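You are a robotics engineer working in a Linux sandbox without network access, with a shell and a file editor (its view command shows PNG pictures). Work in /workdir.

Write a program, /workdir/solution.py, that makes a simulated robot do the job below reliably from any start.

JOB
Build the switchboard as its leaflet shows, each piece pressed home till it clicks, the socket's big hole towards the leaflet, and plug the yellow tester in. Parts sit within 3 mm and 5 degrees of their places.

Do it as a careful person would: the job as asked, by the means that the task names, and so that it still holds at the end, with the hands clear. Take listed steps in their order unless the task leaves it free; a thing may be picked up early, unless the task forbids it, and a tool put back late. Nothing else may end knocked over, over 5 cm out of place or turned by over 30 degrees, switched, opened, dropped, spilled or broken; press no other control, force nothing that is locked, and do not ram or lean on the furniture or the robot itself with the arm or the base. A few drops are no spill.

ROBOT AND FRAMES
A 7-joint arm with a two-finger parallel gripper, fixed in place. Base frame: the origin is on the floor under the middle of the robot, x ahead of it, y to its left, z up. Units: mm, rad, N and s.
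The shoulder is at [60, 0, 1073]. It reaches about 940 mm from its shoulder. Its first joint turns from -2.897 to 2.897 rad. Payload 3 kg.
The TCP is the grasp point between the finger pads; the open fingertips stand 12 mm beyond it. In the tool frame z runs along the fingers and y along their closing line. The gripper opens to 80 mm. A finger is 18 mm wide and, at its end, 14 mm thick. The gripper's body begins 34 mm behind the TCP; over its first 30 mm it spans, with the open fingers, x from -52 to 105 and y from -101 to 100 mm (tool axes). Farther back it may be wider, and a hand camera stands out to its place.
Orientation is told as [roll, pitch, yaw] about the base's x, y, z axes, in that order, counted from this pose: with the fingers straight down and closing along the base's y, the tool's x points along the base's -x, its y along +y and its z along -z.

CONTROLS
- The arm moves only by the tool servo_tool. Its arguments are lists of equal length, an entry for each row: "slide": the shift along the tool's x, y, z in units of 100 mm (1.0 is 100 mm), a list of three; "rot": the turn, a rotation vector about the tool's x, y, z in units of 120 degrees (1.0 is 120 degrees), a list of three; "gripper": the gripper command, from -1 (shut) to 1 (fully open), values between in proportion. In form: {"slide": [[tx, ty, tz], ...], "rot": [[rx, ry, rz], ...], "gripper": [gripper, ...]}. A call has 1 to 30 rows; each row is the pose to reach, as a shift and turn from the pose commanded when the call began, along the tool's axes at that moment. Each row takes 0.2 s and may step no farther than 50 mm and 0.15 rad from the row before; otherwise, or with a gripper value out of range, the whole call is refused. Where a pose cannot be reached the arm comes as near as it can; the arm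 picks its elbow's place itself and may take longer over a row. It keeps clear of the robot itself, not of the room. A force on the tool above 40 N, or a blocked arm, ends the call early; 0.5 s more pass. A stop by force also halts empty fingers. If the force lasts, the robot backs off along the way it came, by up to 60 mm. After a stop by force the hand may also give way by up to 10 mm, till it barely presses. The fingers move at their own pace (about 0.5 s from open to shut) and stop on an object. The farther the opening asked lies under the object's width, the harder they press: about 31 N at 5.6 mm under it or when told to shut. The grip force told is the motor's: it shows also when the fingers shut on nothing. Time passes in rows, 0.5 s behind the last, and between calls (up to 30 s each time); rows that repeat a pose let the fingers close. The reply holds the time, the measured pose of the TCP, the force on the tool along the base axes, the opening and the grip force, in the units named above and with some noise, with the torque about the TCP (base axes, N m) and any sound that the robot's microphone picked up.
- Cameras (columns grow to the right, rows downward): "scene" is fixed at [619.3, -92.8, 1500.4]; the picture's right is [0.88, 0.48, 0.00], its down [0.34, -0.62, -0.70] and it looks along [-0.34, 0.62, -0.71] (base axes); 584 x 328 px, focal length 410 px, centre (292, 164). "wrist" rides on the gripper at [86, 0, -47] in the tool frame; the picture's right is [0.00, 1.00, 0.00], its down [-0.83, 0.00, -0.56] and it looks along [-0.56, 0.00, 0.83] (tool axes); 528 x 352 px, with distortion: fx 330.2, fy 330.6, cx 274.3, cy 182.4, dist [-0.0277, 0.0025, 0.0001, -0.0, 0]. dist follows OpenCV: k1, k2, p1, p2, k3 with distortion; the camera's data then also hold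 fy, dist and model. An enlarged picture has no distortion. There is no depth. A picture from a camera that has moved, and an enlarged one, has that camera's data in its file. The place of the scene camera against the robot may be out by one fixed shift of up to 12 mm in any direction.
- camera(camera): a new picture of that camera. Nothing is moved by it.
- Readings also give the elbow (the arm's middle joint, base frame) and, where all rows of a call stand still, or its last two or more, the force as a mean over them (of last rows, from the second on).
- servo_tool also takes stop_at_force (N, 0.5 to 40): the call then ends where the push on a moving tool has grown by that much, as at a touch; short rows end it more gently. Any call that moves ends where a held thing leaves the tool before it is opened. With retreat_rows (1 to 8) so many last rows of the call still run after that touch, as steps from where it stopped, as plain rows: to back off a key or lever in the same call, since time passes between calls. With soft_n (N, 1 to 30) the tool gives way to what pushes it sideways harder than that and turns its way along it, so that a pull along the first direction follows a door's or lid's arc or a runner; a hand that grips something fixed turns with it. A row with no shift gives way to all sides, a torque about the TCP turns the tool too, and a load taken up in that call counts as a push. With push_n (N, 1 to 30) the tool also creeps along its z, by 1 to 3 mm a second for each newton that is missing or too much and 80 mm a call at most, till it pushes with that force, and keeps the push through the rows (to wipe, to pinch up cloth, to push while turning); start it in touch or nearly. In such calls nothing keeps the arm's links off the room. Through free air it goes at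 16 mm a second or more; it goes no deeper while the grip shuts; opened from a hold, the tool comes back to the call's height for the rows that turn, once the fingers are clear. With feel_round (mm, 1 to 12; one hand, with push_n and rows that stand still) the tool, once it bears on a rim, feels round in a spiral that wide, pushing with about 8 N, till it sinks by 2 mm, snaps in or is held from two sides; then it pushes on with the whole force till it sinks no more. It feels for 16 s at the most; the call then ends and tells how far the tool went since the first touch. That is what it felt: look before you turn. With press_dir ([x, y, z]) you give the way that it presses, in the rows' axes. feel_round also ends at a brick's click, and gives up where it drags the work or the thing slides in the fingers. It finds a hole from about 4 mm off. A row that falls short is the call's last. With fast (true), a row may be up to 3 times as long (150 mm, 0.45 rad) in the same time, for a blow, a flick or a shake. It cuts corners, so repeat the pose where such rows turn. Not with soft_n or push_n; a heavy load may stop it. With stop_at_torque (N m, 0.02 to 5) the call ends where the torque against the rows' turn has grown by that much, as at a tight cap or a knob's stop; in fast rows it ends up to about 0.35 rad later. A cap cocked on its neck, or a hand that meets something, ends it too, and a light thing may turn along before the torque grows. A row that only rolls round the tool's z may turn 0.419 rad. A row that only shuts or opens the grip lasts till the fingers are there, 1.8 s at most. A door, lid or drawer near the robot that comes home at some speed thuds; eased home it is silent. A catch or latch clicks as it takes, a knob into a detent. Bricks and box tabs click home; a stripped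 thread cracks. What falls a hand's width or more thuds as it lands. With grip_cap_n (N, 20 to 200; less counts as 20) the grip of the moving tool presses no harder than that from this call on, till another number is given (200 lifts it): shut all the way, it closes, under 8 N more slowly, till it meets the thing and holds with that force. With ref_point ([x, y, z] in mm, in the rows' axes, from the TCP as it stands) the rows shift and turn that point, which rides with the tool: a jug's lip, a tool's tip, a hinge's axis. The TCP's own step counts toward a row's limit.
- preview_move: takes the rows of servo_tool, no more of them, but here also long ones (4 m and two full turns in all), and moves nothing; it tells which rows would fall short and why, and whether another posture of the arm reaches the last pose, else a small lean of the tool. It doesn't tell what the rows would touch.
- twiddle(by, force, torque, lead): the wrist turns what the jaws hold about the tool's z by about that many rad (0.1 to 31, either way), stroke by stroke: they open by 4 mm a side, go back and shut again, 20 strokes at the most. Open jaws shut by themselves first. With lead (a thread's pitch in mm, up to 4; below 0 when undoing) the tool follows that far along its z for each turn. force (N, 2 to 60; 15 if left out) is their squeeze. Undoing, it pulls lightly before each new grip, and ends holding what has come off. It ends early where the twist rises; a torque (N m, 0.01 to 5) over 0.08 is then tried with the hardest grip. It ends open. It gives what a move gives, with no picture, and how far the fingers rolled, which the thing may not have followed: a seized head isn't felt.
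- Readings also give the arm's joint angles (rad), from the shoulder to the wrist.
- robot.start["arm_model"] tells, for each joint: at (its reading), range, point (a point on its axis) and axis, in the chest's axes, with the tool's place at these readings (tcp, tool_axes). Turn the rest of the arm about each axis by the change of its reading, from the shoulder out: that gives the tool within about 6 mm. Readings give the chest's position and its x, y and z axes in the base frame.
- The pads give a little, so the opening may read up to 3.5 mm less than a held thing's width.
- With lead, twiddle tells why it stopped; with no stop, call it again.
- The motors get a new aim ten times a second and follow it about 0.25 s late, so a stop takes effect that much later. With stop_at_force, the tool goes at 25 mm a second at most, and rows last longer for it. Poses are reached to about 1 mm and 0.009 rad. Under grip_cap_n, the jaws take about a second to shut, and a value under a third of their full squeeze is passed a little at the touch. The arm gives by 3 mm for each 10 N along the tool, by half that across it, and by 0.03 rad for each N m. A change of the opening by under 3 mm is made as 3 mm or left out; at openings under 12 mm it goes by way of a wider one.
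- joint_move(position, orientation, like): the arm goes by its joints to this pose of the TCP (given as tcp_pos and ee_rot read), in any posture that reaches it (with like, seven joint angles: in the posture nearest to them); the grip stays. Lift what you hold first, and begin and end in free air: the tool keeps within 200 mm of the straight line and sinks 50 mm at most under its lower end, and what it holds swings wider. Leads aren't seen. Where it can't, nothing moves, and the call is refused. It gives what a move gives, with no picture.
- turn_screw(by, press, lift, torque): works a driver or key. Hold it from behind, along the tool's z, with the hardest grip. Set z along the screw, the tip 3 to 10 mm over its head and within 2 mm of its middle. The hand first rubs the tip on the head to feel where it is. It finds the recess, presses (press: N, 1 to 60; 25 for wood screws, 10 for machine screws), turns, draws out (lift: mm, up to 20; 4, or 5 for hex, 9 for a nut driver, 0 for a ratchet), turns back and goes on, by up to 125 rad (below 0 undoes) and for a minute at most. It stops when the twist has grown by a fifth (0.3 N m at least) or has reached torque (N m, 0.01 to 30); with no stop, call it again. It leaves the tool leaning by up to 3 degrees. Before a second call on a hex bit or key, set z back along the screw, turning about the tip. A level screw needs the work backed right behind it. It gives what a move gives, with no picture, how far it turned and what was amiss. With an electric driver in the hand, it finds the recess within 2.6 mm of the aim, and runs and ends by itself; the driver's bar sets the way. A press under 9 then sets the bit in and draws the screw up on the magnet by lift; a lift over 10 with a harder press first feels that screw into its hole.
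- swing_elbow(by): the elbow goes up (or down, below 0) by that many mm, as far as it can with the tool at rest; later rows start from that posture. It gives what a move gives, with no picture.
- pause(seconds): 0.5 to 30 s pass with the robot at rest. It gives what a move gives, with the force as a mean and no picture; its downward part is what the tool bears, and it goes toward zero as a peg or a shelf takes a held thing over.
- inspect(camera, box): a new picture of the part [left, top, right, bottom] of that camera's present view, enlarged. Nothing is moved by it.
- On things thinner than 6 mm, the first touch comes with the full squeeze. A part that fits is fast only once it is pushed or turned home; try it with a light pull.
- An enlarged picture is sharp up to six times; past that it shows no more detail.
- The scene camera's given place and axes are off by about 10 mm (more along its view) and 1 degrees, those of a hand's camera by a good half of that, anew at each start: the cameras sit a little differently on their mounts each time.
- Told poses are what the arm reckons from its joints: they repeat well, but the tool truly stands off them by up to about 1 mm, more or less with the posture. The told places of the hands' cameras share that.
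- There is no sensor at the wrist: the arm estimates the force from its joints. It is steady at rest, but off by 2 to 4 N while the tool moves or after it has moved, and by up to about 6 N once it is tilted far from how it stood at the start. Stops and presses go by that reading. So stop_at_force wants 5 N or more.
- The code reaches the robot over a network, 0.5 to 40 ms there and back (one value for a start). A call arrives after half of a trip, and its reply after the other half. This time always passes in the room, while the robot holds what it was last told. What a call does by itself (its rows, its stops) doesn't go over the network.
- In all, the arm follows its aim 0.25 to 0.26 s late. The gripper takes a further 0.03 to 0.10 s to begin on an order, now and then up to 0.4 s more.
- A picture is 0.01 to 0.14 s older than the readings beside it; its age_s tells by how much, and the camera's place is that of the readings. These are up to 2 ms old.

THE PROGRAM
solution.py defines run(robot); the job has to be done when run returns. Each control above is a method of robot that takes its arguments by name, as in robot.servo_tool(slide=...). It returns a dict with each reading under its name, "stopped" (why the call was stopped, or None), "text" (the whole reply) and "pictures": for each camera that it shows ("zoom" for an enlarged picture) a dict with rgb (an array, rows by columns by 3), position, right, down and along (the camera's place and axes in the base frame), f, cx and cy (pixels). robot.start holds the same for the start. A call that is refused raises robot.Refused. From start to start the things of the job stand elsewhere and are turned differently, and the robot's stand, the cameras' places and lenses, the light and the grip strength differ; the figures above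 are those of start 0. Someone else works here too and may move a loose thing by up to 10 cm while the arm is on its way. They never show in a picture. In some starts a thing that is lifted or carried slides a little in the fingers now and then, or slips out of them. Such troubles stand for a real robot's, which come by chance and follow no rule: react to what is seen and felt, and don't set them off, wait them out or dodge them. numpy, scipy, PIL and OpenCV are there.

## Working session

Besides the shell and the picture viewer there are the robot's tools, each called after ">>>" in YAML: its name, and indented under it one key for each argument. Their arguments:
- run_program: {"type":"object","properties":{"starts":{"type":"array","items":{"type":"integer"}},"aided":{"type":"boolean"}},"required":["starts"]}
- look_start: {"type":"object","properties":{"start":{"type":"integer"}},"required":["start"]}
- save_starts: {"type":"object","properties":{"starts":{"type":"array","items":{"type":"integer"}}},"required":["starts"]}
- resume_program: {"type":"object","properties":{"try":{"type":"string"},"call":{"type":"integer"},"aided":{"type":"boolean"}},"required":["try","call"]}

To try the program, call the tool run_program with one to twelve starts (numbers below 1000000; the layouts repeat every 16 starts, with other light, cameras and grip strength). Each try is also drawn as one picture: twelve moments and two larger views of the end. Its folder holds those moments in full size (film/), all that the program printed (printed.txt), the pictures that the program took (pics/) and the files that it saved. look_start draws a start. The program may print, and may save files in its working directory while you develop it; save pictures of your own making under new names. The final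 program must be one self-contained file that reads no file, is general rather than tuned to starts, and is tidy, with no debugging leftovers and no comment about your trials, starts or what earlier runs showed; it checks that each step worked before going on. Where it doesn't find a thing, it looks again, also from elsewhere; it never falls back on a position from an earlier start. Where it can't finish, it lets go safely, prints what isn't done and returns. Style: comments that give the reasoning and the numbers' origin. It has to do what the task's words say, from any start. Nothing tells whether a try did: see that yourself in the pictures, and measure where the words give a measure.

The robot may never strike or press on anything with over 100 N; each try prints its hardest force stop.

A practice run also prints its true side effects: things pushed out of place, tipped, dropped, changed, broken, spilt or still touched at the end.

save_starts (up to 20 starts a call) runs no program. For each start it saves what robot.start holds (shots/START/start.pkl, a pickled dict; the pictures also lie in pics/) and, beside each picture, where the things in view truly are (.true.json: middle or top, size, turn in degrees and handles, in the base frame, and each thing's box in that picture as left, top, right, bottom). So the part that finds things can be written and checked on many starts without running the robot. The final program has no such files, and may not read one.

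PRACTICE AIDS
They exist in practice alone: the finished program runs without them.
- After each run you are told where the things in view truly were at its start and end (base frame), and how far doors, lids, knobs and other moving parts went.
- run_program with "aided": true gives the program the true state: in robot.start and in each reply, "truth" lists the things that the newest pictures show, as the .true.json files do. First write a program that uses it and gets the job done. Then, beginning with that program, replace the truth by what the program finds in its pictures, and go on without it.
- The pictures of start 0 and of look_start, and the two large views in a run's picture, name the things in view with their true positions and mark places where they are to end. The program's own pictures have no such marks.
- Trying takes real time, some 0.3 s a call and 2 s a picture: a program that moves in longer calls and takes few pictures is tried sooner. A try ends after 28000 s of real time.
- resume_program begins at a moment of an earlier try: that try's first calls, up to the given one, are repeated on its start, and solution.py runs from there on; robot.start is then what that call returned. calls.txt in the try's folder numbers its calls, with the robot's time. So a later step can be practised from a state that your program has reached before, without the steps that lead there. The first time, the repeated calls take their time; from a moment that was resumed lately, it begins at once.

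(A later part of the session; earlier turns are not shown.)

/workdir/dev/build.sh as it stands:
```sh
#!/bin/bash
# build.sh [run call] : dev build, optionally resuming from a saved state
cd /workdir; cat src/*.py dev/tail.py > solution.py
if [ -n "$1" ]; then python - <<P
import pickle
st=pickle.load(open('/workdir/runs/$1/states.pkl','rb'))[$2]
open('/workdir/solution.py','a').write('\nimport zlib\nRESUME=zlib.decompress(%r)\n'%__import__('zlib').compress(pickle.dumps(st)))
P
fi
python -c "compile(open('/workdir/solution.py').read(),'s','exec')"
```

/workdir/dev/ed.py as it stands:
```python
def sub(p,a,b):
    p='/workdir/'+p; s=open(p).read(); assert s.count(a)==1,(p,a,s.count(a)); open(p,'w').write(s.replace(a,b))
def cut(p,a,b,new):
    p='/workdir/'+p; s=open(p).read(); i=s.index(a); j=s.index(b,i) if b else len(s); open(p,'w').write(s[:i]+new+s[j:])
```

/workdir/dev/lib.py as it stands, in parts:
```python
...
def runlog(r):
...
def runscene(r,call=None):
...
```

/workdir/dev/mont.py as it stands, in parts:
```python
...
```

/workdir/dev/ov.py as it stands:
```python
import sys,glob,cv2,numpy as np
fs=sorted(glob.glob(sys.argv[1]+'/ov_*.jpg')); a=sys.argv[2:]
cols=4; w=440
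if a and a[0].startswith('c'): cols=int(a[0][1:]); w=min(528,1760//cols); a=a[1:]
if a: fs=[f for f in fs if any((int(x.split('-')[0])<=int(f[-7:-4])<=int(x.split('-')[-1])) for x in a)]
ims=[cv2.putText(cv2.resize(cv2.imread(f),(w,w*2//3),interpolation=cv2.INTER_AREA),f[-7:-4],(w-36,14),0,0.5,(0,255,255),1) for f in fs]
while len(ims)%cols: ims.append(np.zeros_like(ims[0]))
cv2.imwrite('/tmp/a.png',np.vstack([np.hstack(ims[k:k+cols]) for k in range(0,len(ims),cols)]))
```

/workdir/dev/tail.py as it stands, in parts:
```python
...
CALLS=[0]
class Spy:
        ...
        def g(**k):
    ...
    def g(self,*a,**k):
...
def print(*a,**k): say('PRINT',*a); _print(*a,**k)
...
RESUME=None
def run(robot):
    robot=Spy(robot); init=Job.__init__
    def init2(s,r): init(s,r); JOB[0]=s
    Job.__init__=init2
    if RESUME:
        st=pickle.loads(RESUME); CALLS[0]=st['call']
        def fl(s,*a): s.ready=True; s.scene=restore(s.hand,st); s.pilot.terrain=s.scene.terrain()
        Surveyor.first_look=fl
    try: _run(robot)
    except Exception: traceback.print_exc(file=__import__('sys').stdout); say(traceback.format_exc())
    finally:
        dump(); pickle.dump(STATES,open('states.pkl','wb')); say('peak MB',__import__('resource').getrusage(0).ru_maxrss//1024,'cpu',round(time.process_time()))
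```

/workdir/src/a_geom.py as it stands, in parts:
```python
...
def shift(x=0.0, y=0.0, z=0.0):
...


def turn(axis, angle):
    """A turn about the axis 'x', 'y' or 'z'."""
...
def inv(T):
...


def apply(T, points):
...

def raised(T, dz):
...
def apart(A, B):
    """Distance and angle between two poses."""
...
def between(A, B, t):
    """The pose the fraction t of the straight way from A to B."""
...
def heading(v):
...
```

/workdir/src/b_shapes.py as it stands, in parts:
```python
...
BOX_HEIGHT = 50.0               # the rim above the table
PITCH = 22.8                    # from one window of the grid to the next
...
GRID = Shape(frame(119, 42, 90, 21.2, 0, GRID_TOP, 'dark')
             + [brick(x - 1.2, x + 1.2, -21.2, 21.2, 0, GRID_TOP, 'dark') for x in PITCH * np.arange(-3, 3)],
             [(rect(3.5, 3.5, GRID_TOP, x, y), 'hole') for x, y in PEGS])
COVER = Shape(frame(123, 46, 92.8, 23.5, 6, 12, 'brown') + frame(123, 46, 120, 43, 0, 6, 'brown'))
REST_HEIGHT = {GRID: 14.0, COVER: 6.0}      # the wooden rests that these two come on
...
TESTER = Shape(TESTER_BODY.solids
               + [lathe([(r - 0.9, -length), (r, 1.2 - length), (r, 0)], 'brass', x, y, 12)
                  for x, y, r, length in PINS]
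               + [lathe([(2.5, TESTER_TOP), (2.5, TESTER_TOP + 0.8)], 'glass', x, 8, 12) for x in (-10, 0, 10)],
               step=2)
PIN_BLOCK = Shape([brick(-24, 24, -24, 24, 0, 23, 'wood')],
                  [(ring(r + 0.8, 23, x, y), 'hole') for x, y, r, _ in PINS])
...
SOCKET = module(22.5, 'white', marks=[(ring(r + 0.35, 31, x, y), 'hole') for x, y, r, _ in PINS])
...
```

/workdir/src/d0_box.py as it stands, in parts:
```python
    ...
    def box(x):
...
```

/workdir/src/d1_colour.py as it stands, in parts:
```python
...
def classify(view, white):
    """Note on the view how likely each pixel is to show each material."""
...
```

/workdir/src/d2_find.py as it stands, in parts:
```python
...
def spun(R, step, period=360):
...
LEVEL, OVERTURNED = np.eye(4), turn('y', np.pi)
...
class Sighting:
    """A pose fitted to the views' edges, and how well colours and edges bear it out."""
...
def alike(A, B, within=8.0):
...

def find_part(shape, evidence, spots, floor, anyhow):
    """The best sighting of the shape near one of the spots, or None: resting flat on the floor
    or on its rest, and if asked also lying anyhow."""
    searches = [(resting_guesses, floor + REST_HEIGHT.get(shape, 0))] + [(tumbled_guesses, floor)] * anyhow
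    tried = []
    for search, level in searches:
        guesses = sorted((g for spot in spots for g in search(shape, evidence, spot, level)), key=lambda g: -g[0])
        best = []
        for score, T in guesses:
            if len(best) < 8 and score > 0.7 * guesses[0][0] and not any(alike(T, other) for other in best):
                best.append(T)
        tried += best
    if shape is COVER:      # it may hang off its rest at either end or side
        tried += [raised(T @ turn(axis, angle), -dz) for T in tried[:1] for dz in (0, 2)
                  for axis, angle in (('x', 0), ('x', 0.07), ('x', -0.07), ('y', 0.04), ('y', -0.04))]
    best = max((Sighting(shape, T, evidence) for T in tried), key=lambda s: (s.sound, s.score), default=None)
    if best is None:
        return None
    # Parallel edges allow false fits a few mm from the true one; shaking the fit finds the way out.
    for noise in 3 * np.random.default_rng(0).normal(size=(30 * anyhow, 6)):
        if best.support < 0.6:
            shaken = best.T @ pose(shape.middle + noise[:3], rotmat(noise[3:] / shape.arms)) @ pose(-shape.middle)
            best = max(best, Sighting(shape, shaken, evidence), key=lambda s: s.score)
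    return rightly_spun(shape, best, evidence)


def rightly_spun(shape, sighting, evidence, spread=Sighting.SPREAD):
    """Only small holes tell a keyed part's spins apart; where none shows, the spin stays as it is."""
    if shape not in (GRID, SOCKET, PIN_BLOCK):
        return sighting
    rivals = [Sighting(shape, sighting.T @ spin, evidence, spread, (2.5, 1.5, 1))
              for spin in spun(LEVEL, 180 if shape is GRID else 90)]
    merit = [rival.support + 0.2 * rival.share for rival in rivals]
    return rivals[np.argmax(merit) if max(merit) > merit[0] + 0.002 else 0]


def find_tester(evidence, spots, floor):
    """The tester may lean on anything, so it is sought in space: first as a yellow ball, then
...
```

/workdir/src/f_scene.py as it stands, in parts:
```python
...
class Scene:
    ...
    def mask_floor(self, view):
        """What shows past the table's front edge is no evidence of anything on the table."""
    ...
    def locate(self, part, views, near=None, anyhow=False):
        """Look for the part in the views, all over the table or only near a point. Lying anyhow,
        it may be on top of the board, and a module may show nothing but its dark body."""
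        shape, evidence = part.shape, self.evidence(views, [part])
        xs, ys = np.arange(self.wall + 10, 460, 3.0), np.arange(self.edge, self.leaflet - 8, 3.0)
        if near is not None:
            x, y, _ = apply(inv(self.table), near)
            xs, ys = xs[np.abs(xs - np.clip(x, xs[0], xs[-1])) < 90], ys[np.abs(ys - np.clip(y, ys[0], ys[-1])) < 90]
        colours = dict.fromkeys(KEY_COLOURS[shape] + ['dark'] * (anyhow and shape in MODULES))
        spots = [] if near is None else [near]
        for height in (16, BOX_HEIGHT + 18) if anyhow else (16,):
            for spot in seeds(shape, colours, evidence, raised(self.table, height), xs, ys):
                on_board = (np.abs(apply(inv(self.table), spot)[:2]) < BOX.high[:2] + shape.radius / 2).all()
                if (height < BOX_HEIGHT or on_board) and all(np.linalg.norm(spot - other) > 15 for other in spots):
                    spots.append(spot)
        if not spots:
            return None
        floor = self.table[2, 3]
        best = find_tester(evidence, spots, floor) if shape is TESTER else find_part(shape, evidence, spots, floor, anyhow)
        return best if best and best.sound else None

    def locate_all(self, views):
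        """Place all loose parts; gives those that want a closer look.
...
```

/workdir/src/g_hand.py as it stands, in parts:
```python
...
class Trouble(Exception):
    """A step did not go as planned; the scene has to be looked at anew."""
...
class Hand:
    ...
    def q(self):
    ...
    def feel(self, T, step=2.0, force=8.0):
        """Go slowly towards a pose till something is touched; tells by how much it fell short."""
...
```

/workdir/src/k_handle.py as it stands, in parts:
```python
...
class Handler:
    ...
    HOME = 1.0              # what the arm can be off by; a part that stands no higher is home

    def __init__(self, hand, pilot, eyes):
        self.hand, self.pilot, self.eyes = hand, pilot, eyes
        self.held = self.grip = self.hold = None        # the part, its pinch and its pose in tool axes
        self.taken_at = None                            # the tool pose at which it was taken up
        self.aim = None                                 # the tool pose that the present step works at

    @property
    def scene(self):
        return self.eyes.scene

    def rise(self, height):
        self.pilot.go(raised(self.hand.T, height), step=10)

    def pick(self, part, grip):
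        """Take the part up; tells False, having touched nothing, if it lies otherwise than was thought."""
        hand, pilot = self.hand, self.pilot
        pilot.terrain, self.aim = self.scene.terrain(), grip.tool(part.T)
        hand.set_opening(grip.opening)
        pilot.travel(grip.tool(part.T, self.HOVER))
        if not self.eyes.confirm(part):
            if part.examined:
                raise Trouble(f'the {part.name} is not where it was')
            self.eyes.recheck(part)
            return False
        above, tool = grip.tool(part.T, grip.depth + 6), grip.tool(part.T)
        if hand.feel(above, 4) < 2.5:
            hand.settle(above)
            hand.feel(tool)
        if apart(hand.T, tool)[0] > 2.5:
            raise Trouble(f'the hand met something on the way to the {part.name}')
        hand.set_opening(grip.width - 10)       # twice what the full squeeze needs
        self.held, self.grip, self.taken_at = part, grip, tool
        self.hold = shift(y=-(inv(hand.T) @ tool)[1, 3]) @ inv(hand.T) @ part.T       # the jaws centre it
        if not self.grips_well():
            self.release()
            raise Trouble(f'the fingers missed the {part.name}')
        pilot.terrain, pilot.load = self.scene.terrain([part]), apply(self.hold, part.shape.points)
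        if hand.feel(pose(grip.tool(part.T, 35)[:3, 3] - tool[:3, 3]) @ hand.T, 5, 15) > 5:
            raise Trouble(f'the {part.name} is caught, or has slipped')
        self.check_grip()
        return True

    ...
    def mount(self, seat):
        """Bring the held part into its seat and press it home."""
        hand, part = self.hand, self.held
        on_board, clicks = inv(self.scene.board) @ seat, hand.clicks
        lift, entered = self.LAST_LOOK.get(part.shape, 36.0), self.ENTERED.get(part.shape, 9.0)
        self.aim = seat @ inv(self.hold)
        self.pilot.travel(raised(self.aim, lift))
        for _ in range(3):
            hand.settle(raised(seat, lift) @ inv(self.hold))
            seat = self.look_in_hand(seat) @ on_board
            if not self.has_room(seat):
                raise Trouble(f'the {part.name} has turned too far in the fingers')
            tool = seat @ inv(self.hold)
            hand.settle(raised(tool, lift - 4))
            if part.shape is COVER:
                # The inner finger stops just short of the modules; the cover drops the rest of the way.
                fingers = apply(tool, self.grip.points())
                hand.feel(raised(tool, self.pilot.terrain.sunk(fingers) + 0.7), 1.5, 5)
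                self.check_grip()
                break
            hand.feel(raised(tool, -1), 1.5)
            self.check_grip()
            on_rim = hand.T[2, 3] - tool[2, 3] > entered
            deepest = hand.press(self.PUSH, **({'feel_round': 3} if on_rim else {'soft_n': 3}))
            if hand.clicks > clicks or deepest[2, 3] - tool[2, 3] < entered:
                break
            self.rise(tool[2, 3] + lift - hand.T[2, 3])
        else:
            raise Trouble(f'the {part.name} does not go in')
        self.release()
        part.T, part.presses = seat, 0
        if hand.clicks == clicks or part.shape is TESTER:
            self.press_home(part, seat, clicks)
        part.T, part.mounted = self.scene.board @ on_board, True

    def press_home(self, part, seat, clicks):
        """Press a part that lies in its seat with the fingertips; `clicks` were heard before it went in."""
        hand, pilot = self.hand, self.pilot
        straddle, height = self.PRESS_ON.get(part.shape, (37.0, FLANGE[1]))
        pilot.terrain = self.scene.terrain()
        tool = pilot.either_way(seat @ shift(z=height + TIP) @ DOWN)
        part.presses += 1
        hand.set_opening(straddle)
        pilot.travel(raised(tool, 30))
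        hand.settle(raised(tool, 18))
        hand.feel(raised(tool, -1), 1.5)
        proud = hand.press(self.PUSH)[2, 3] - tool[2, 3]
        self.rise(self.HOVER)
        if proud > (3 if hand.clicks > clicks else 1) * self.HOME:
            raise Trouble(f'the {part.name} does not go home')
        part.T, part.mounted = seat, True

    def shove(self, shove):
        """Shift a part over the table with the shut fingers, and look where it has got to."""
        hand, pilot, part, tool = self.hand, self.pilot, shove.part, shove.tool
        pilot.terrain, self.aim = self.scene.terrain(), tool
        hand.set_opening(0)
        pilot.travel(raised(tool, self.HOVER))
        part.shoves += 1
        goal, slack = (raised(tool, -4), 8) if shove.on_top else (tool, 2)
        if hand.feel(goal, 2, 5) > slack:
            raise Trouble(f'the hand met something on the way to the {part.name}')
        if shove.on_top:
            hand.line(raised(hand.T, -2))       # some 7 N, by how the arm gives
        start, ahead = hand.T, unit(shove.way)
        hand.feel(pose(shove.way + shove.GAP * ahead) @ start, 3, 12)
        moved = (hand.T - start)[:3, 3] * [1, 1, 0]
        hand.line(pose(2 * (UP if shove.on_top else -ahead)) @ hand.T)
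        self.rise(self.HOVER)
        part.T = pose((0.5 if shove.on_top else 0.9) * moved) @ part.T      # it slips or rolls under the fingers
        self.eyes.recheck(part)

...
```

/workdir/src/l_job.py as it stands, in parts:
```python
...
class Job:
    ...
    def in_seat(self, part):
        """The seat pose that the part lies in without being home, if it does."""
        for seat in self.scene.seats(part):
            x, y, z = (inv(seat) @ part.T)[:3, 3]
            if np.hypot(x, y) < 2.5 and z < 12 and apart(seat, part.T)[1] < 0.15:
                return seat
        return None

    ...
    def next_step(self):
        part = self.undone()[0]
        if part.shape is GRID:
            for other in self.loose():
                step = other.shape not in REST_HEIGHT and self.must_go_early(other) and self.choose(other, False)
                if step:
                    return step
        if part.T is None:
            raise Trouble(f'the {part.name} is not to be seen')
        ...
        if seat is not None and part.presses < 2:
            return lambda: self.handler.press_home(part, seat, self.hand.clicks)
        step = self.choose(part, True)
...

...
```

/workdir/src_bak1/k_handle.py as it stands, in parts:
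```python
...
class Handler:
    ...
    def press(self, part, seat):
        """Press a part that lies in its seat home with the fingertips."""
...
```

View /tmp/a.png

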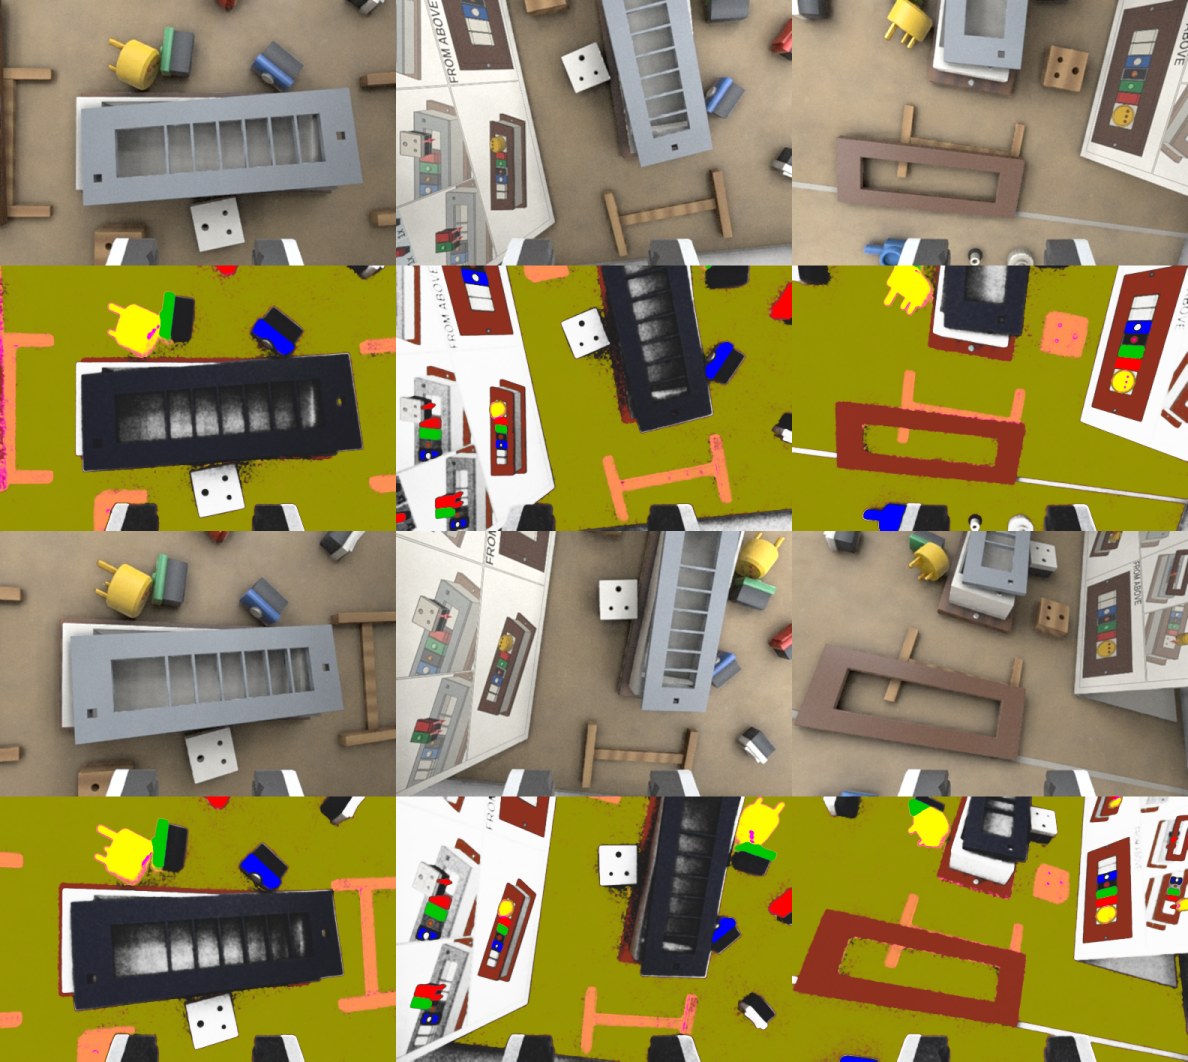

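```bash
cd /workdir; cat > dev/t_drop2.py <<'E'
from lib import *
import time
r=sys.argv[1]; L=runlog(r)
def d(S,p): 
    if p.T is None: return None
    T=inv(S.table)@p.T; return apply(T,p.shape.middle).round(1),int(np.degrees(heading(T[:3,0]))),int(np.degrees(np.arccos(T[2,2].clip(-1,1))))
for spec in sys.argv[2:]:
    call,a,b,c,k=map(int,spec.split(','))
    S=runscene(r,call); S.board=raised(S.board,0.5*(r<'019')); views=[S.mask_floor(classify(v,S.white)) for v in L[a:c+1]]; p=S.parts[k]; t0=time.time()
    dbt=S.locate_all(views[:b-a+1]); print(spec,d(S,p),[q.name for q in dbt],[q.name for q in S.parts if q.T is None],round(time.time()-t0),flush=True)
    if c>b and p.T is not None:
        s=S.locate(p,views,p.middle,True); p.T=s and s.T; print('   close',d(S,p),s and (round(s.support,2),round(s.share,2)),round(time.time()-t0))
E
cd dev; python t_drop2.py 018_start33 44,13,18,18,0 92,22,27,30,0 147,34,39,42,0 194,46,51,54,0
```

```text
44,13,18,18,0 (array([-10.8,   1.6,  56.4]), 4, 5) ['grid', 'tester'] [] 19
92,22,27,30,0 (array([-9.2,  3.5, 51.9]), 6, 5) ['grid', 'tester'] [] 21
   close None None 32
147,34,39,42,0 (array([-11.1,   1.9,  58.1]), 4, 6) ['grid', 'tester'] [] 20
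   close (array([-10.9,   1.9,  57.5]), 4, 6) (np.float64(0.57), np.float64(0.76)) 31
194,46,51,54,0 (array([-10.4,   1.5,  56.7]), 4, 6) ['grid', 'tester'] [] 20
   close (array([-32.5,  -0.5,  58.1]), -175, 8) (np.float64(0.29), np.float64(0.54)) 32
```

```bash
cd /workdir; dev/e <<'E'
from ed import *
cut('src/d2_find.py','def find_part(','    best = max((Sighting(shape, T, evidence) for T in tried)','''def find_part(shape, evidence, spots, floor, anyhow, last=None):
    """The best sighting of the shape near one of the spots or at its last pose, or None: resting
    flat on the floor or on its rest, and if asked also lying anyhow or across the box."""
    searches = [(resting_guesses, floor + REST_HEIGHT.get(shape, 0))]
    if anyhow:
        searches += [(tumbled_guesses, floor)] + [(resting_guesses, floor + BOX_HEIGHT + 3)] * (shape in REST_HEIGHT)
    tried = [] if last is None else [last]
    for search, level in searches:
        guesses = sorted((g for spot in spots for g in search(shape, evidence, spot, level)), key=lambda g: -g[0])
        best = []
        for score, T in guesses:
            if len(best) < 8 and score > 0.7 * guesses[0][0] and not any(alike(T, other) for other in best):
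                best.append(T)
        if shape in REST_HEIGHT and search is resting_guesses:      # it may hang down at either end or side
            best += [raised(T @ turn(axis, angle), -dz) for T in best[:1] for dz in (0, 2)
                     for axis, angle in (('x', 0), ('x', 0.07), ('x', -0.07), ('y', 0.04), ('y', -0.04))]
        tried += best
''')
cut('src/d2_find.py','def rightly_spun(','    merit = [','''def rightly_spun(shape, sighting, evidence, spread=Sighting.SPREAD):
    """Only small holes tell a keyed part's spins apart; where none shows, the spin stays as it is.
    The grid's bars also fit when it is taken to lie one window further along."""
    if shape not in (GRID, SOCKET, PIN_BLOCK):
        return sighting
    changes = ([shift(x) @ spin for x in (0, -PITCH, PITCH) for spin in spun(LEVEL, 180)] if shape is GRID
               else spun(LEVEL, 90))
    rivals = [Sighting(shape, sighting.T @ change, evidence, spread, (2.5, 1.5, 1)) for change in changes]
''')
sub('src/f_scene.py','''        best = find_tester(evidence, spots, floor) if shape is TESTER else find_part(shape, evidence, spots, floor, anyhow)
''','''        best = (find_tester(evidence, spots, floor) if shape is TESTER
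                else find_part(shape, evidence, spots, floor, anyhow, part.T))
''')
E
cd dev; python t_drop2.py 018_start33 44,13,18,18,0 92,22,27,30,0 147,34,39,42,0 194,46,51,54,0 & python t_drop2.py 018_start39 52,19,24,27,0 718,92,97,97,8 786,101,106,106,8; wait
```

```text
44,13,18,18,0 (array([-10.8,   1.6,  56.4]), 4, 5) ['grid', 'tester'] [] 27
52,19,24,27,0 (array([-119.5, -217.2,   14.8]), 103, 17) ['grid', 'tester', 'circuit breaker'] [] 27
92,22,27,30,0 (array([-10.7,   1. ,  56. ]), 4, 5) ['grid', 'tester'] [] 30
   close (array([-120. , -216.7,   15.6]), 102, 17) (np.float64(0.64), np.float64(0.71)) 36
718,92,97,97,8 (array([-0.1,  0.8, 62.8]), -179, 9) ['cover', 'tester'] [] 21
786,101,106,106,8 (array([-1.2,  0.7, 62. ]), -179, 7) ['tester'] [] 7
   close (array([-11. ,   1.4,  56.3]), 4, 5) (np.float64(0.57), np.float64(0.74)) 48
147,34,39,42,0 (array([-11.1,   1.9,  58.1]), 4, 6) ['grid', 'tester'] [] 24
   close (array([-10.9,   1.9,  57.5]), 4, 6) (np.float64(0.57), np.float64(0.76)) 42
194,46,51,54,0 (array([-10.4,   1.5,  56.7]), 4, 6) ['grid', 'tester'] [] 25
   close (array([-10.4,   1.9,  56.7]), 4, 5) (np.float64(0.55), np.float64(0.75)) 43
```

```bash
cd /workdir; dev/e <<'E'
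from ed import *
sub('src/k_handle.py','''        self.aim = None                                 # the tool pose that the present step works at
''','''        self.aim = None                                 # the tool pose that the present step works at
        self.claimed = 0                                # the clicks that the mounted parts account for
''')
sub('src/k_handle.py','''    def rise(self, height):''','''    @property
    def clicked(self):
        return self.hand.clicks > self.claimed

    def rise(self, height):''')
sub('src/k_handle.py',"        on_board, clicks = inv(self.scene.board) @ seat, hand.clicks\n","        on_board = inv(self.scene.board) @ seat\n")
sub('src/k_handle.py',"            if hand.clicks > clicks or deepest","            if self.clicked or deepest")
cut('src/k_handle.py',"        if hand.clicks == clicks or part.shape is TESTER:","        hand, pilot = self.hand, self.pilot\n        straddle",'''        if not self.clicked or part.shape is TESTER:
            self.press_home(part, seat)
        self.done(part, self.scene.board @ on_board)

    def done(self, part, seat):
        part.T, part.mounted, self.claimed = seat, True, self.hand.clicks

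    def press_home(self, part, seat):
        """Press a part that lies in its seat with the fingertips. One that stays silent only counts
        as home the second time, when it has been looked at in between."""
''')
cut('src/k_handle.py',"        if proud > (3 if hand.clicks","    def shove(self",'''        if not (proud < 3 * self.HOME if self.clicked else proud < self.HOME and part.presses > 1):
            raise Trouble(f'the {part.name} does not click home')
        self.done(part, seat)

''')
sub('src/l_job.py',"press_home(part, seat, self.hand.clicks)","press_home(part, seat)")
sub('src/l_job.py',"apart(seat, part.T)[1] < 0.15","apart(seat, part.T)[1] < 0.09")
E
python dev/ov.py runs/018_start39 c3 90-91 110-111; cp /tmp/a.png /tmp/a1.png; grep -h -A8 "PICK cover" runs/018_start3[4679]/verbose.txt runs/018_start40/verbose.txt | grep -E "PICK|inhand|feel"
```

```text
577 p67 PICK cover [ 203. -147.    8.] tilt 1 y w22 l-7 d5.5 o28
589 p68  feel short [ -0.2  -1.1 -10.9] STOP
622 p77 PICK cover [ 203. -147.    9.] tilt 1 y w22 l0 d5.5 o28
649 p79  inhand [0.  0.  0.4] [-0.5 -0.1 -0.1] sup 0.82 [-0.6 -0.  -0.1] 0.62
595 p70 PICK cover [250.  31.  10.] tilt 1 y w22 l0 d5.5 o28
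616 p72  inhand [-0.3 -0.  -0.5] [1.3 0.2 0.2] sup 0.80 [ 0.6 -0.2 -0. ] 0.67
546 p61 PICK cover [220.  -0.  11.] tilt 1 y w22 l7 d5.5 o28
571 p63  inhand [-0.6 -0.1 -0.1] [ 0.3 -0.6 -0.1] sup 0.77 [0.2 0.4 0.3] 0.62
575 p63  feel short [ 0.1 -0.3  2.1] STOP
718 p89 PICK cover [256. -42.  12.] tilt 1 y w22 l0 d5.5 o28
739 p91  inhand [0.3 0.  0.4] [-0.9  0.2  0.4] sup 0.73 [0.4 0.7 0.6] 0.75
749 p91  feel short [ 0.6 -0.1  9.4] STOP
836 p109 PICK cover [-1.  1. 62.] tilt 7 y w22 l0 d3 o28
853 p111  inhand [ 0.3 -0.   0.2] [ 0.1 -0.3  0.3] sup 0.82 [-0.6  0.6  0.2] 0.72
857 p111  feel short [0.2 0.7 0.8] STOP
865 p111  feel short [0.1 0.4 4.3] STOP
536 p59 PICK cover [ 224. -221.    9.] tilt 4 y w22 l7 d5.5 o28
557 p61  inhand [-0.6 -0.   0.5] [-0.5 -0.1 -0.1] sup 0.76 [ 0.9  0.3 -0.1] 0.65
```

View /tmp/a.png

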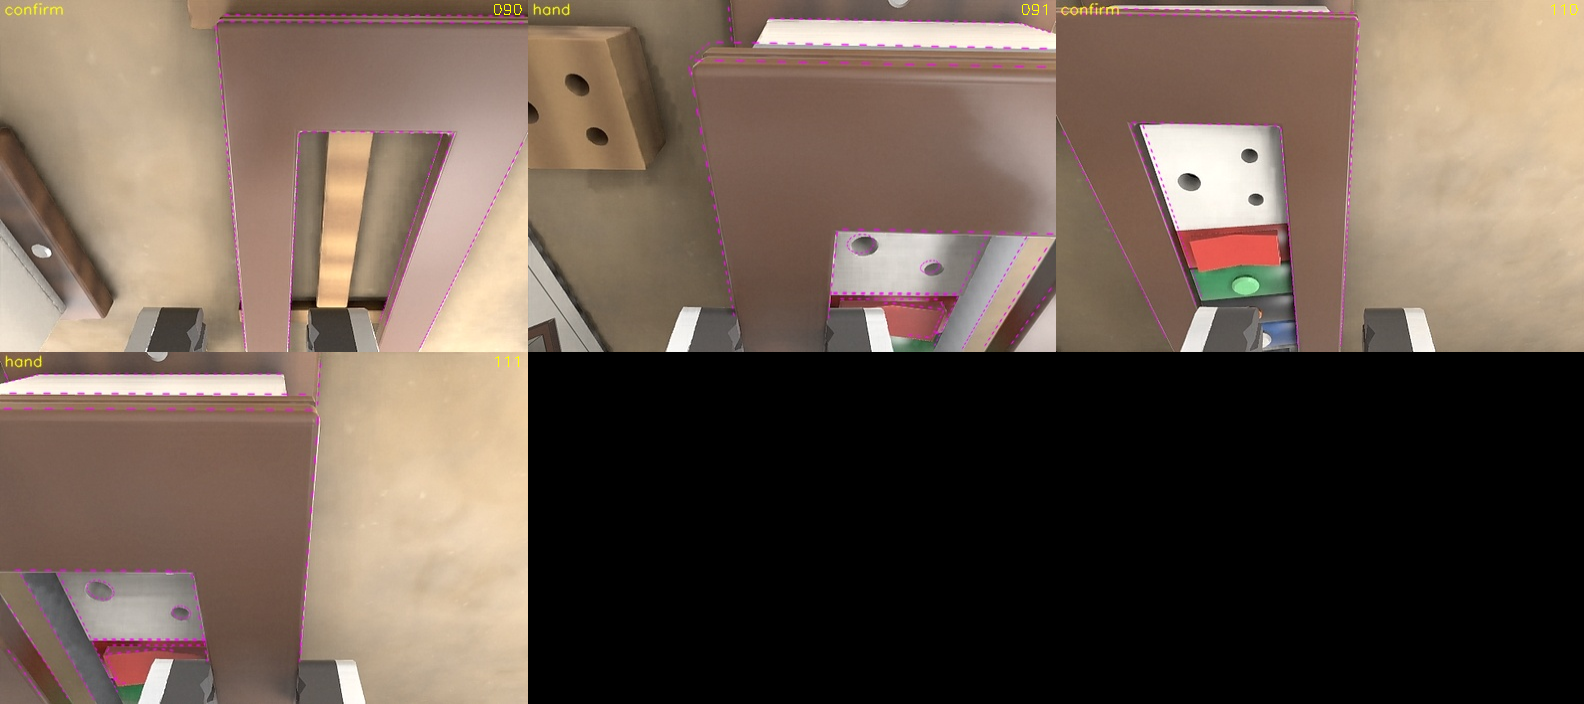

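```bash
cd /workdir; dev/e <<'E'
from ed import *
sub('src/l_job.py',"apart(seat, part.T)[1] < 0.09","apart(seat, part.T)[1] < 0.15")
sub('src/k_handle.py','''        hand.feel(raised(tool, -1), 1.5)
        proud =''','''        if hand.feel(raised(tool, -1), 1.5) > 5 and part.shape is COVER:
            hand.press(10, feel_round=3)        # a rail has caught on the modules' ends; rub it off them
        proud =''')
E
dev/build.sh 018_start39 786
```

```text
(no output)
```

>>> resume_program:
  try: "runs/018_start39"
  call: 786

```text
start 39: the program ran to its end; ended at 1189 s after 22 calls; force stops 0; side effects: none; picture: runs/020_start39/film.png
truly, at the start (base frame, mm): module grid middle [694.0, 500.0, 737.0], turned 1.0 degrees; light switch middle [746.0, 365.0, 731.0], turned 0.0 degrees; light switch middle [801.0, 347.0, 731.0], turned 116.0 degrees; bell button middle [524.0, 319.0, 731.0], turned -126.0 degrees; circuit breaker middle [563.0, 385.0, 731.0], turned -99.0 degrees; pilot lamp module middle [582.0, 247.0, 731.0], turned 10.0 degrees; power switch middle [468.0, 249.0, 731.0], turned 81.0 degrees; three-pin module middle [798.0, 270.0, 735.0], turned -91.0 degrees; cover plate middle [629.0, 38.0, 732.0], turned 175.0 degrees; socket tester middle [565.0, 141.0, 741.0], turned 49.0 degrees; plate rest middle [681.0, 37.0, 723.0], turned -93.0 degrees; pin block middle [785.0, 205.0, 731.0], turned -90.0 degrees
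truly, at the end (base frame, mm): module grid middle [670.0, 295.0, 773.0], turned -90.0 degrees; cover plate middle [670.0, 295.0, 777.0], turned 90.0 degrees; socket tester middle [565.0, 141.0, 741.0], turned 49.0 degrees; plate rest middle [681.0, 37.0, 723.0], turned -93.0 degrees; pin block middle [785.0, 205.0, 731.0], turned -90.0 degrees; valve body middle [611.0, -120.0, 740.0], turned -90.0 degrees; diaphragm middle [715.0, -85.0, 728.0], turned -90.0 degrees; plunger guide middle [785.0, -85.0, 746.0], turned -90.0 degrees; diaphragm middle [715.0, -145.0, 728.0], turned -90.0 degrees; plunger guide middle [785.0, -160.0, 746.0], turned -90.0 degrees; switchboard leaflet middle [941.0, 290.0, 853.0], turned -90.0 degrees; plate rest middle [694.0, 500.0, 727.0], turned -89.0 degrees
Not done: tester
Traceback (most recent call last):
  File "solution.py", line 2385, in g
    try: return f(self,*a,**k)
                ~^^^^^^^^^^^^^
  File "solution.py", line 1939, in confirm
    view = self.picture(apply(part.T, part.shape.corners), 15)
  File "solution.py", line 1823, in picture
    return self.scene.mask_floor(classify(self.hand.picture(points, border), self.scene.white))
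                                          ~~~~~~~~~~~~~~~~~^^^^^^^^^^^^^^^^
  File "solution.py", line 2362, in _picture
    v=_pic(self,*a,**k); LOG and LOG[-1].pop('view',0); LOG.append(dict(view=v,pic=dict(rgb=v.rgb,position=v.told[:3,3],right=v.told[:3,0],down=v.told[:3,1],along=v.told[:3,2],f=v.told_f,cx=v.centre[0]+.5,cy=v.centre[1]+.5),T=self.T,opening=self.opening,q=self.q,lens=self.lens.error.copy(),call=CALLS[0])); return v
  File "solution.py", line 1356, in picture
    lens = self.robot.start['pictures']['wrist']
           ~~~~~~~~~~~~~~~~~~~~~~~~~~~~^^^^^^^^^
KeyError: 'wrist'

During handling of the above exception, another exception occurred:

Traceback (most recent call last):
  File "solution.py", line 2441, in run
    try: _run(robot)
         ~~~~^^^^^^^
  File "solution.py", line 2337, in run
    job.work()
    ~~~~~~~~^^
  File "solution.py", line 2318, in work
    self.next_step()()
    ~~~~~~~~~~~~~~~~^^
  File "solution.py", line 2274, in <lambda>
    return move and (lambda: self.carry_out(move))
                             ~~~~~~~~~~~~~~^^^^^^
  File "solution.py", line 2278, in carry_out
    if not self.handler.pick(move.part, move.grip):
           ~~~~~~~~~~~~~~~~~^^^^^^^^^^^^^^^^^^^^^^
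  File "solution.py", line 2385, in g
    try: return f(self,*a,**k)
                ~^^^^^^^^^^^^^
  File "solution.py", line 1991, in pick
    if not self.eyes.confirm(part):
           ~~~~~~~~~~~~~~~~~^^^^^^
  File "solution.py", line 2387, in g
    if after: after(self,c,*a,**k)
              ~~~~~^^^^^^^^^^^^^^^
  File "solution.py", line 2392, in _conf
    def _conf(s,c,p): shot('confirm',[(p.shape,p.T)]); b=max(LAST,key=lambda x:x.support); say(' confirm %.1fmm %.1fd sup %.2f share %.2f'%(apart(c,p.T)[0],np.degrees(apart(c,p.T)[1]),b.support,b.share),'NO' if p.T is c else '')
                                                         ~~~^^^^^^^^^^^^^^^^^^^^^^^^^^^^^
ValueError: max() iterable argument is empty
```

```bash
cd /workdir; head -12 runs/020_start39/verbose.txt | cut -c1-170; dev/e <<'E'
from ed import *
sub('dev/tail.py',"        st=pickle.loads(RESUME); CALLS[0]=st['call']\n","        st=pickle.loads(RESUME); CALLS[0]=st['call']; robot.start.setdefault('pictures',{}).setdefault('wrist',dict(rgb=np.zeros((352,528,3)),f=330.,cx=270.,cy=180.))\n")
E
dev/build.sh
```

```text
786 p-1 --- state
786 p-1 PRESS cover
793 p-1  feel short [-0.  -0.   9.8] STOP
794 p-1  STOPPED stopped in row 8: it sank and bears again, or is held from two sides; the commanded pose is now the measured one
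795 p-1  press ['feel_round'] [-1.2 -2.6 -5.5] z 27.3 clicks 0
796 p-1  HEARD  snap
797 p-1  press [] [ 0.   0.2 -2.4] z 25.9 clicks 1
798 p-1 --- state
798 p-1 PICK tester [ 155. -105.   23.] tilt 89 z w49 l0 d6.5 o63
807 p-1  w 62.6
807 p-1 BACKOUT
808 p-1 PRINT Not done: tester
```

>>> run_program:
  starts: [32,35,38,41,42,43]

```text
start 32: the program ran to its end; ended at 1508 s after 918 calls; force stops 0; side effects: none; picture: runs/021_start32/film.png
truly, at the start (base frame, mm): module grid middle [240.0, 776.0, 737.0], turned 44.0 degrees; light switch middle [609.0, 365.0, 731.0], turned 125.0 degrees; light switch middle [377.0, 769.0, 737.0], turned -32.0 degrees; bell button middle [432.0, 743.0, 737.0], turned -51.0 degrees; circuit breaker middle [169.0, 609.0, 731.0], turned -83.0 degrees; pilot lamp module middle [318.0, 596.0, 731.0], turned 54.0 degrees; power switch middle [282.0, 469.0, 731.0], turned -153.0 degrees; three-pin module middle [492.0, 678.0, 735.0], turned 142.0 degrees; cover plate middle [553.0, 459.0, 732.0], turned -140.0 degrees; socket tester middle [524.0, 590.0, 743.0], turned -130.0 degrees
truly, at the end (base frame, mm): module grid middle [406.0, 612.0, 773.0], turned -45.0 degrees; light switch middle [366.0, 652.0, 772.0], turned 136.0 degrees; light switch middle [350.0, 668.0, 772.0], turned -45.0 degrees; bell button middle [382.0, 636.0, 771.0], turned -45.0 degrees; circuit breaker middle [399.0, 620.0, 771.0], turned -45.0 degrees; pilot lamp module middle [415.0, 604.0, 771.0], turned 135.0 degrees; power switch middle [431.0, 588.0, 772.0], turned -45.0 degrees; three-pin module middle [455.0, 563.0, 771.0], turned -46.0 degrees; cover plate middle [553.0, 459.0, 732.0], turned -140.0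 degrees; socket tester middle [347.0, 368.0, 742.0], turned -91.0 degrees; pin block middle [547.0, 629.0, 731.0], turned -43.0 degrees; switchboard leaflet middle [584.0, 806.0, 853.0], turned -45.0 degrees; plate rest middle [240.0, 776.0, 727.0], turned -46.0 degrees; plate rest middle [573.0, 481.0, 723.0], turned -49.0 degrees; diaphragm middle [707.0, 375.0, 728.0], turned -45.0 degrees; plunger guide middle [757.0, 424.0, 746.0], turned -45.0 degrees
Looking again: the first light switch is not properly in the fingers
Looking again: a move was stopped: the held thing left the tool; the commanded pose is now the measured one
Looking again: there is no way to take the second light switch
Looking again: there is no way to take the second light switch
Looking again: there is no way to take the second light switch
Looking again: a move was stopped: the held thing left the tool; the commanded pose is now the measured one
Looking again: there is no way to take the socket
Looking again: the socket is not to be seen
Looking again: there is no way to take the socket
Looking again: the socket is not to be seen
Looking again: there is no way to take the socket
Not done: socket, cover, tester

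start 35: the program ran to its end; ended at 772 s after 572 calls; force stops 0; side effects: none; picture: runs/021_start35/film.png
truly, at the start (base frame, mm): module grid middle [778.0, -203.0, 737.0], turned -46.0 degrees; light switch middle [423.0, -331.0, 731.0], turned 57.0 degrees; light switch middle [576.0, -276.0, 731.0], turned -146.0 degrees; bell button middle [736.0, -383.0, 731.0], turned 134.0 degrees; circuit breaker middle [793.0, -408.0, 731.0], turned -63.0 degrees; pilot lamp module middle [487.0, -385.0, 731.0], turned -38.0 degrees; power switch middle [508.0, -194.0, 731.0], turned 67.0 degrees; three-pin module middle [715.0, -458.0, 735.0], turned -155.0 degrees; cover plate middle [402.0, -490.0, 729.0], turned -48.0 degrees; socket tester middle [641.0, -558.0, 742.0], turned 143.0 degrees
truly, at the end (base frame, mm): light switch middle [687.0, -331.0, 772.0], turned 45.0 degrees; bell button middle [671.0, -347.0, 771.0], turned 45.0 degrees; circuit breaker middle [655.0, -363.0, 771.0], turned 45.0 degrees; pilot lamp module middle [639.0, -379.0, 771.0], turned -135.0 degrees; power switch middle [623.0, -395.0, 772.0], turned -135.0 degrees; three-pin module middle [599.0, -420.0, 770.0], turned -135.0 degrees; cover plate middle [647.0, -371.0, 777.0], turned -135.0 degrees; socket tester middle [599.0, -420.0, 789.0], turned -135.0 degrees; pin block middle [666.0, -515.0, 731.0], turned -133.0 degrees; plate rest middle [491.0, -527.0, 723.0], turned -135.0 degrees; switchboard leaflet middle [842.0, -571.0, 853.0], turned -136.0 degrees; plate rest middle [778.0, -203.0, 727.0], turned -136.0 degrees; diaphragm middle [410.0, -672.0, 728.0], turned -135.0 degrees; plunger guide middle [460.0, -721.0, 746.0],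 turned -135.0 degrees; valve body middle [312.0, -623.0, 740.0], turned -135.0 degrees; diaphragm middle [368.0, -714.0, 728.0], turned -135.0 degrees
The switchboard is built.

start 38: the program ran to its end; ended at 936 s after 653 calls; force stops 0; side effects: none; picture: runs/021_start38/film.png
truly, at the start (base frame, mm): module grid middle [737.0, 363.0, 737.0], turned 9.0 degrees; light switch middle [612.0, 43.0, 731.0], turned -43.0 degrees; light switch middle [840.0, 251.0, 737.0], turned -75.0 degrees; bell button middle [842.0, 208.0, 737.0], turned -87.0 degrees; circuit breaker middle [485.0, 227.0, 731.0], turned -97.0 degrees; pilot lamp module middle [606.0, 154.0, 731.0], turned -24.0 degrees; power switch middle [490.0, 120.0, 731.0], turned 135.0 degrees; three-pin module middle [554.0, 245.0, 735.0], turned 0.0 degrees; cover plate middle [659.0, -91.0, 731.0], turned -18.0 degrees; socket tester middle [801.0, 137.0, 747.0], turned -82.0 degrees; plate rest middle [737.0, 363.0, 727.0], turned -81.0 degrees; pin block middle [801.0, 137.0, 731.0], turned -82.0 degrees
truly, at the end (base frame, mm): module grid middle [720.0, 145.0, 773.0], turned -90.0 degrees; light switch middle [720.0, 225.0, 772.0], turned -90.0 degrees; light switch middle [720.0, 202.0, 772.0], turned -90.0 degrees; bell button middle [720.0, 179.0, 771.0], turned -90.0 degrees; circuit breaker middle [720.0, 156.0, 771.0], turned -90.0 degrees; pilot lamp module middle [720.0, 134.0, 771.0], turned -90.0 degrees; power switch middle [720.0, 111.0, 772.0], turned -90.0 degrees; three-pin module middle [720.0, 77.0, 770.0], turned -90.0 degrees; cover plate middle [720.0, 145.0, 777.0], turned -90.0 degrees; socket tester middle [720.0, 77.0, 789.0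], turned -90.0 degrees; pin block middle [801.0, 137.0, 731.0], turned -82.0 degrees; plate rest middle [709.0, -109.0, 723.0], turned -102.0 degrees; switchboard leaflet middle [984.0, 84.0, 853.0], turned -91.0 degrees; plate rest middle [737.0, 363.0, 727.0], turned -81.0 degrees; diaphragm middle [765.0, -235.0, 728.0], turned -90.0 degrees; plunger guide middle [835.0, -235.0, 746.0], turned -90.0 degrees
The switchboard is built.

start 41: the program ran to its end; ended at 776 s after 583 calls; force stops 0; side effects: none; picture: runs/021_start41/film.png
truly, at the start (base frame, mm): module grid middle [683.0, 318.0, 737.0], turned -2.0 degrees; light switch middle [785.0, 223.0, 737.0], turned 4.0 degrees; light switch middle [639.0, 213.0, 731.0], turned 75.0 degrees; bell button middle [844.0, 183.0, 731.0], turned 26.0 degrees; circuit breaker middle [465.0, 29.0, 731.0], turned 140.0 degrees; pilot lamp module middle [604.0, 94.0, 731.0], turned -100.0 degrees; power switch middle [546.0, 212.0, 731.0], turned 92.0 degrees; three-pin module middle [812.0, 93.0, 735.0], turned -34.0 degrees; cover plate middle [611.0, -104.0, 730.0], turned -14.0 degrees; socket tester middle [808.0, -151.0, 748.0], turned -83.0 degrees; plate rest middle [683.0, 318.0, 727.0], turned -92.0 degrees
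truly, at the end (base frame, mm): module grid middle [720.0, 95.0, 773.0], turned -90.0 degrees; light switch middle [720.0, 152.0, 772.0], turned 90.0 degrees; light switch middle [721.0, 175.0, 772.0], turned -90.0 degrees; bell button middle [720.0, 129.0, 771.0], turned -90.0 degrees; circuit breaker middle [720.0, 106.0, 771.0], turned -90.0 degrees; pilot lamp module middle [720.0, 83.0, 771.0], turned -90.0 degrees; power switch middle [720.0, 61.0, 772.0], turned 90.0 degrees; three-pin module middle [720.0, 26.0, 770.0], turned -91.0 degrees; cover plate middle [720.0, 95.0, 777.0], turned -90.0 degrees; socket tester middle [720.0, 26.0, 789.0], turned -91.0 degrees; pin block middle [835.0, 5.0, 731.0], turned -90.0 degrees; plate rest middle [720.0, -125.0, 723.0], turned -90.0 degrees; switchboard leaflet middle [989.0, 72.0, 853.0], turned -89.0 degrees; plate rest middle [683.0, 318.0, 727.0], turned -92.0 degrees; diaphragm middle [765.0, -285.0, 728.0], turned -90.0 degrees; plunger guide middle [835.0, -285.0, 746.0], turned -90.0 degrees
The switchboard is built.

start 42: the program ran to its end; ended at 960 s after 644 calls; force stops 0; side effects: none; picture: runs/021_start42/film.png
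truly, at the start (base frame, mm): module grid middle [734.0, 370.0, 737.0], turned 1.0 degrees; light switch middle [542.0, 172.0, 731.0], turned -26.0 degrees; light switch middle [555.0, 273.0, 731.0], turned -62.0 degrees; bell button middle [895.0, 177.0, 731.0], turned -89.0 degrees; circuit breaker middle [524.0, 65.0, 731.0], turned 52.0 degrees; pilot lamp module middle [681.0, 105.0, 731.0], turned 13.0 degrees; power switch middle [613.0, 180.0, 731.0], turned 156.0 degrees; three-pin module middle [898.0, 74.0, 735.0], turned -84.0 degrees; cover plate middle [658.0, -68.0, 729.0], turned -89.0 degrees; socket tester middle [895.0, 2.0, 747.0], turned -99.0 degrees; valve body middle [711.0, -270.0, 740.0], turned -90.0 degrees; plunger middle [655.0, -390.0, 739.0], turned -90.0 degrees
truly, at the end (base frame, mm): module grid middle [770.0, 145.0, 773.0], turned -90.0 degrees; light switch middle [770.0, 224.0, 772.0], turned -90.0 degrees; light switch middle [770.0, 202.0, 772.0], turned -90.0 degrees; bell button middle [770.0, 179.0, 771.0], turned 89.0 degrees; circuit breaker middle [770.0, 156.0, 771.0], turned 90.0 degrees; pilot lamp module middle [770.0, 133.0, 771.0], turned 90.0 degrees; power switch middle [770.0, 110.0, 772.0], turned 90.0 degrees; three-pin module middle [770.0, 76.0, 770.0], turned -90.0 degrees; cover plate middle [770.0, 145.0, 777.0], turned -90.0 degrees; socket tester middle [770.0, 76.0, 789.0], turned -90.0 degrees; pin block middle [895.0, 2.0, 731.0], turned -99.0 degrees; plate rest middle [771.0, -75.0, 723.0], turned -90.0 degrees; switchboard leaflet middle [1049.0, 113.0, 853.0], turned -91.0 degrees; plate rest middle [734.0, 370.0, 727.0], turned -89.0 degrees; diaphragm middle [815.0, -235.0, 728.0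], turned -90.0 degrees; plunger guide middle [885.0, -235.0, 746.0], turned -90.0 degrees
Looking again: a move was stopped: the held thing left the tool; the commanded pose is now the measured one
The switchboard is built.

start 43: the program ran to its end; ended at 752 s after 545 calls; force stops 0; side effects: none; picture: runs/021_start43/film.png
truly, at the start (base frame, mm): module grid middle [330.0, 711.0, 737.0], turned 46.0 degrees; light switch middle [406.0, 482.0, 731.0], turned -134.0 degrees; light switch middle [480.0, 738.0, 731.0], turned -153.0 degrees; bell button middle [477.0, 405.0, 731.0], turned 87.0 degrees; circuit breaker middle [305.0, 415.0, 731.0], turned 24.0 degrees; pilot lamp module middle [315.0, 517.0, 731.0], turned -12.0 degrees; power switch middle [413.0, 342.0, 731.0], turned -103.0 degrees; three-pin module middle [537.0, 639.0, 735.0], turned 164.0 degrees; cover plate middle [652.0, 293.0, 730.0], turned 47.0 degrees; socket tester middle [442.0, 673.0, 741.0], turned -28.0 degrees
truly, at the end (base frame, mm): module grid middle [477.0, 541.0, 773.0], turned -45.0 degrees; light switch middle [421.0, 598.0, 772.0], turned -45.0 degrees; light switch middle [437.0, 581.0, 772.0], turned -45.0 degrees; bell button middle [453.0, 566.0, 771.0], turned 135.0 degrees; circuit breaker middle [469.0, 549.0, 771.0], turned 135.0 degrees; pilot lamp module middle [486.0, 533.0, 771.0], turned -45.0 degrees; power switch middle [501.0, 517.0, 772.0], turned -45.0 degrees; three-pin module middle [526.0, 493.0, 770.0], turned -45.0 degrees; cover plate middle [476.0, 540.0, 783.0], turned 136.0 degrees; socket tester middle [526.0, 493.0, 789.0], turned -45.0 degrees; pin block middle [622.0, 559.0, 731.0], turned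 -45.0 degrees; plate rest middle [632.0, 386.0, 723.0], turned -45.0 degrees; switchboard leaflet middle [659.0, 755.0, 853.0], turned -45.0 degrees; plate rest middle [330.0, 711.0, 727.0], turned -44.0 degrees; diaphragm middle [778.0, 304.0, 728.0], turned -45.0 degrees; plunger guide middle [827.0, 354.0, 746.0], turned -45.0 degrees
The switchboard is built.
```

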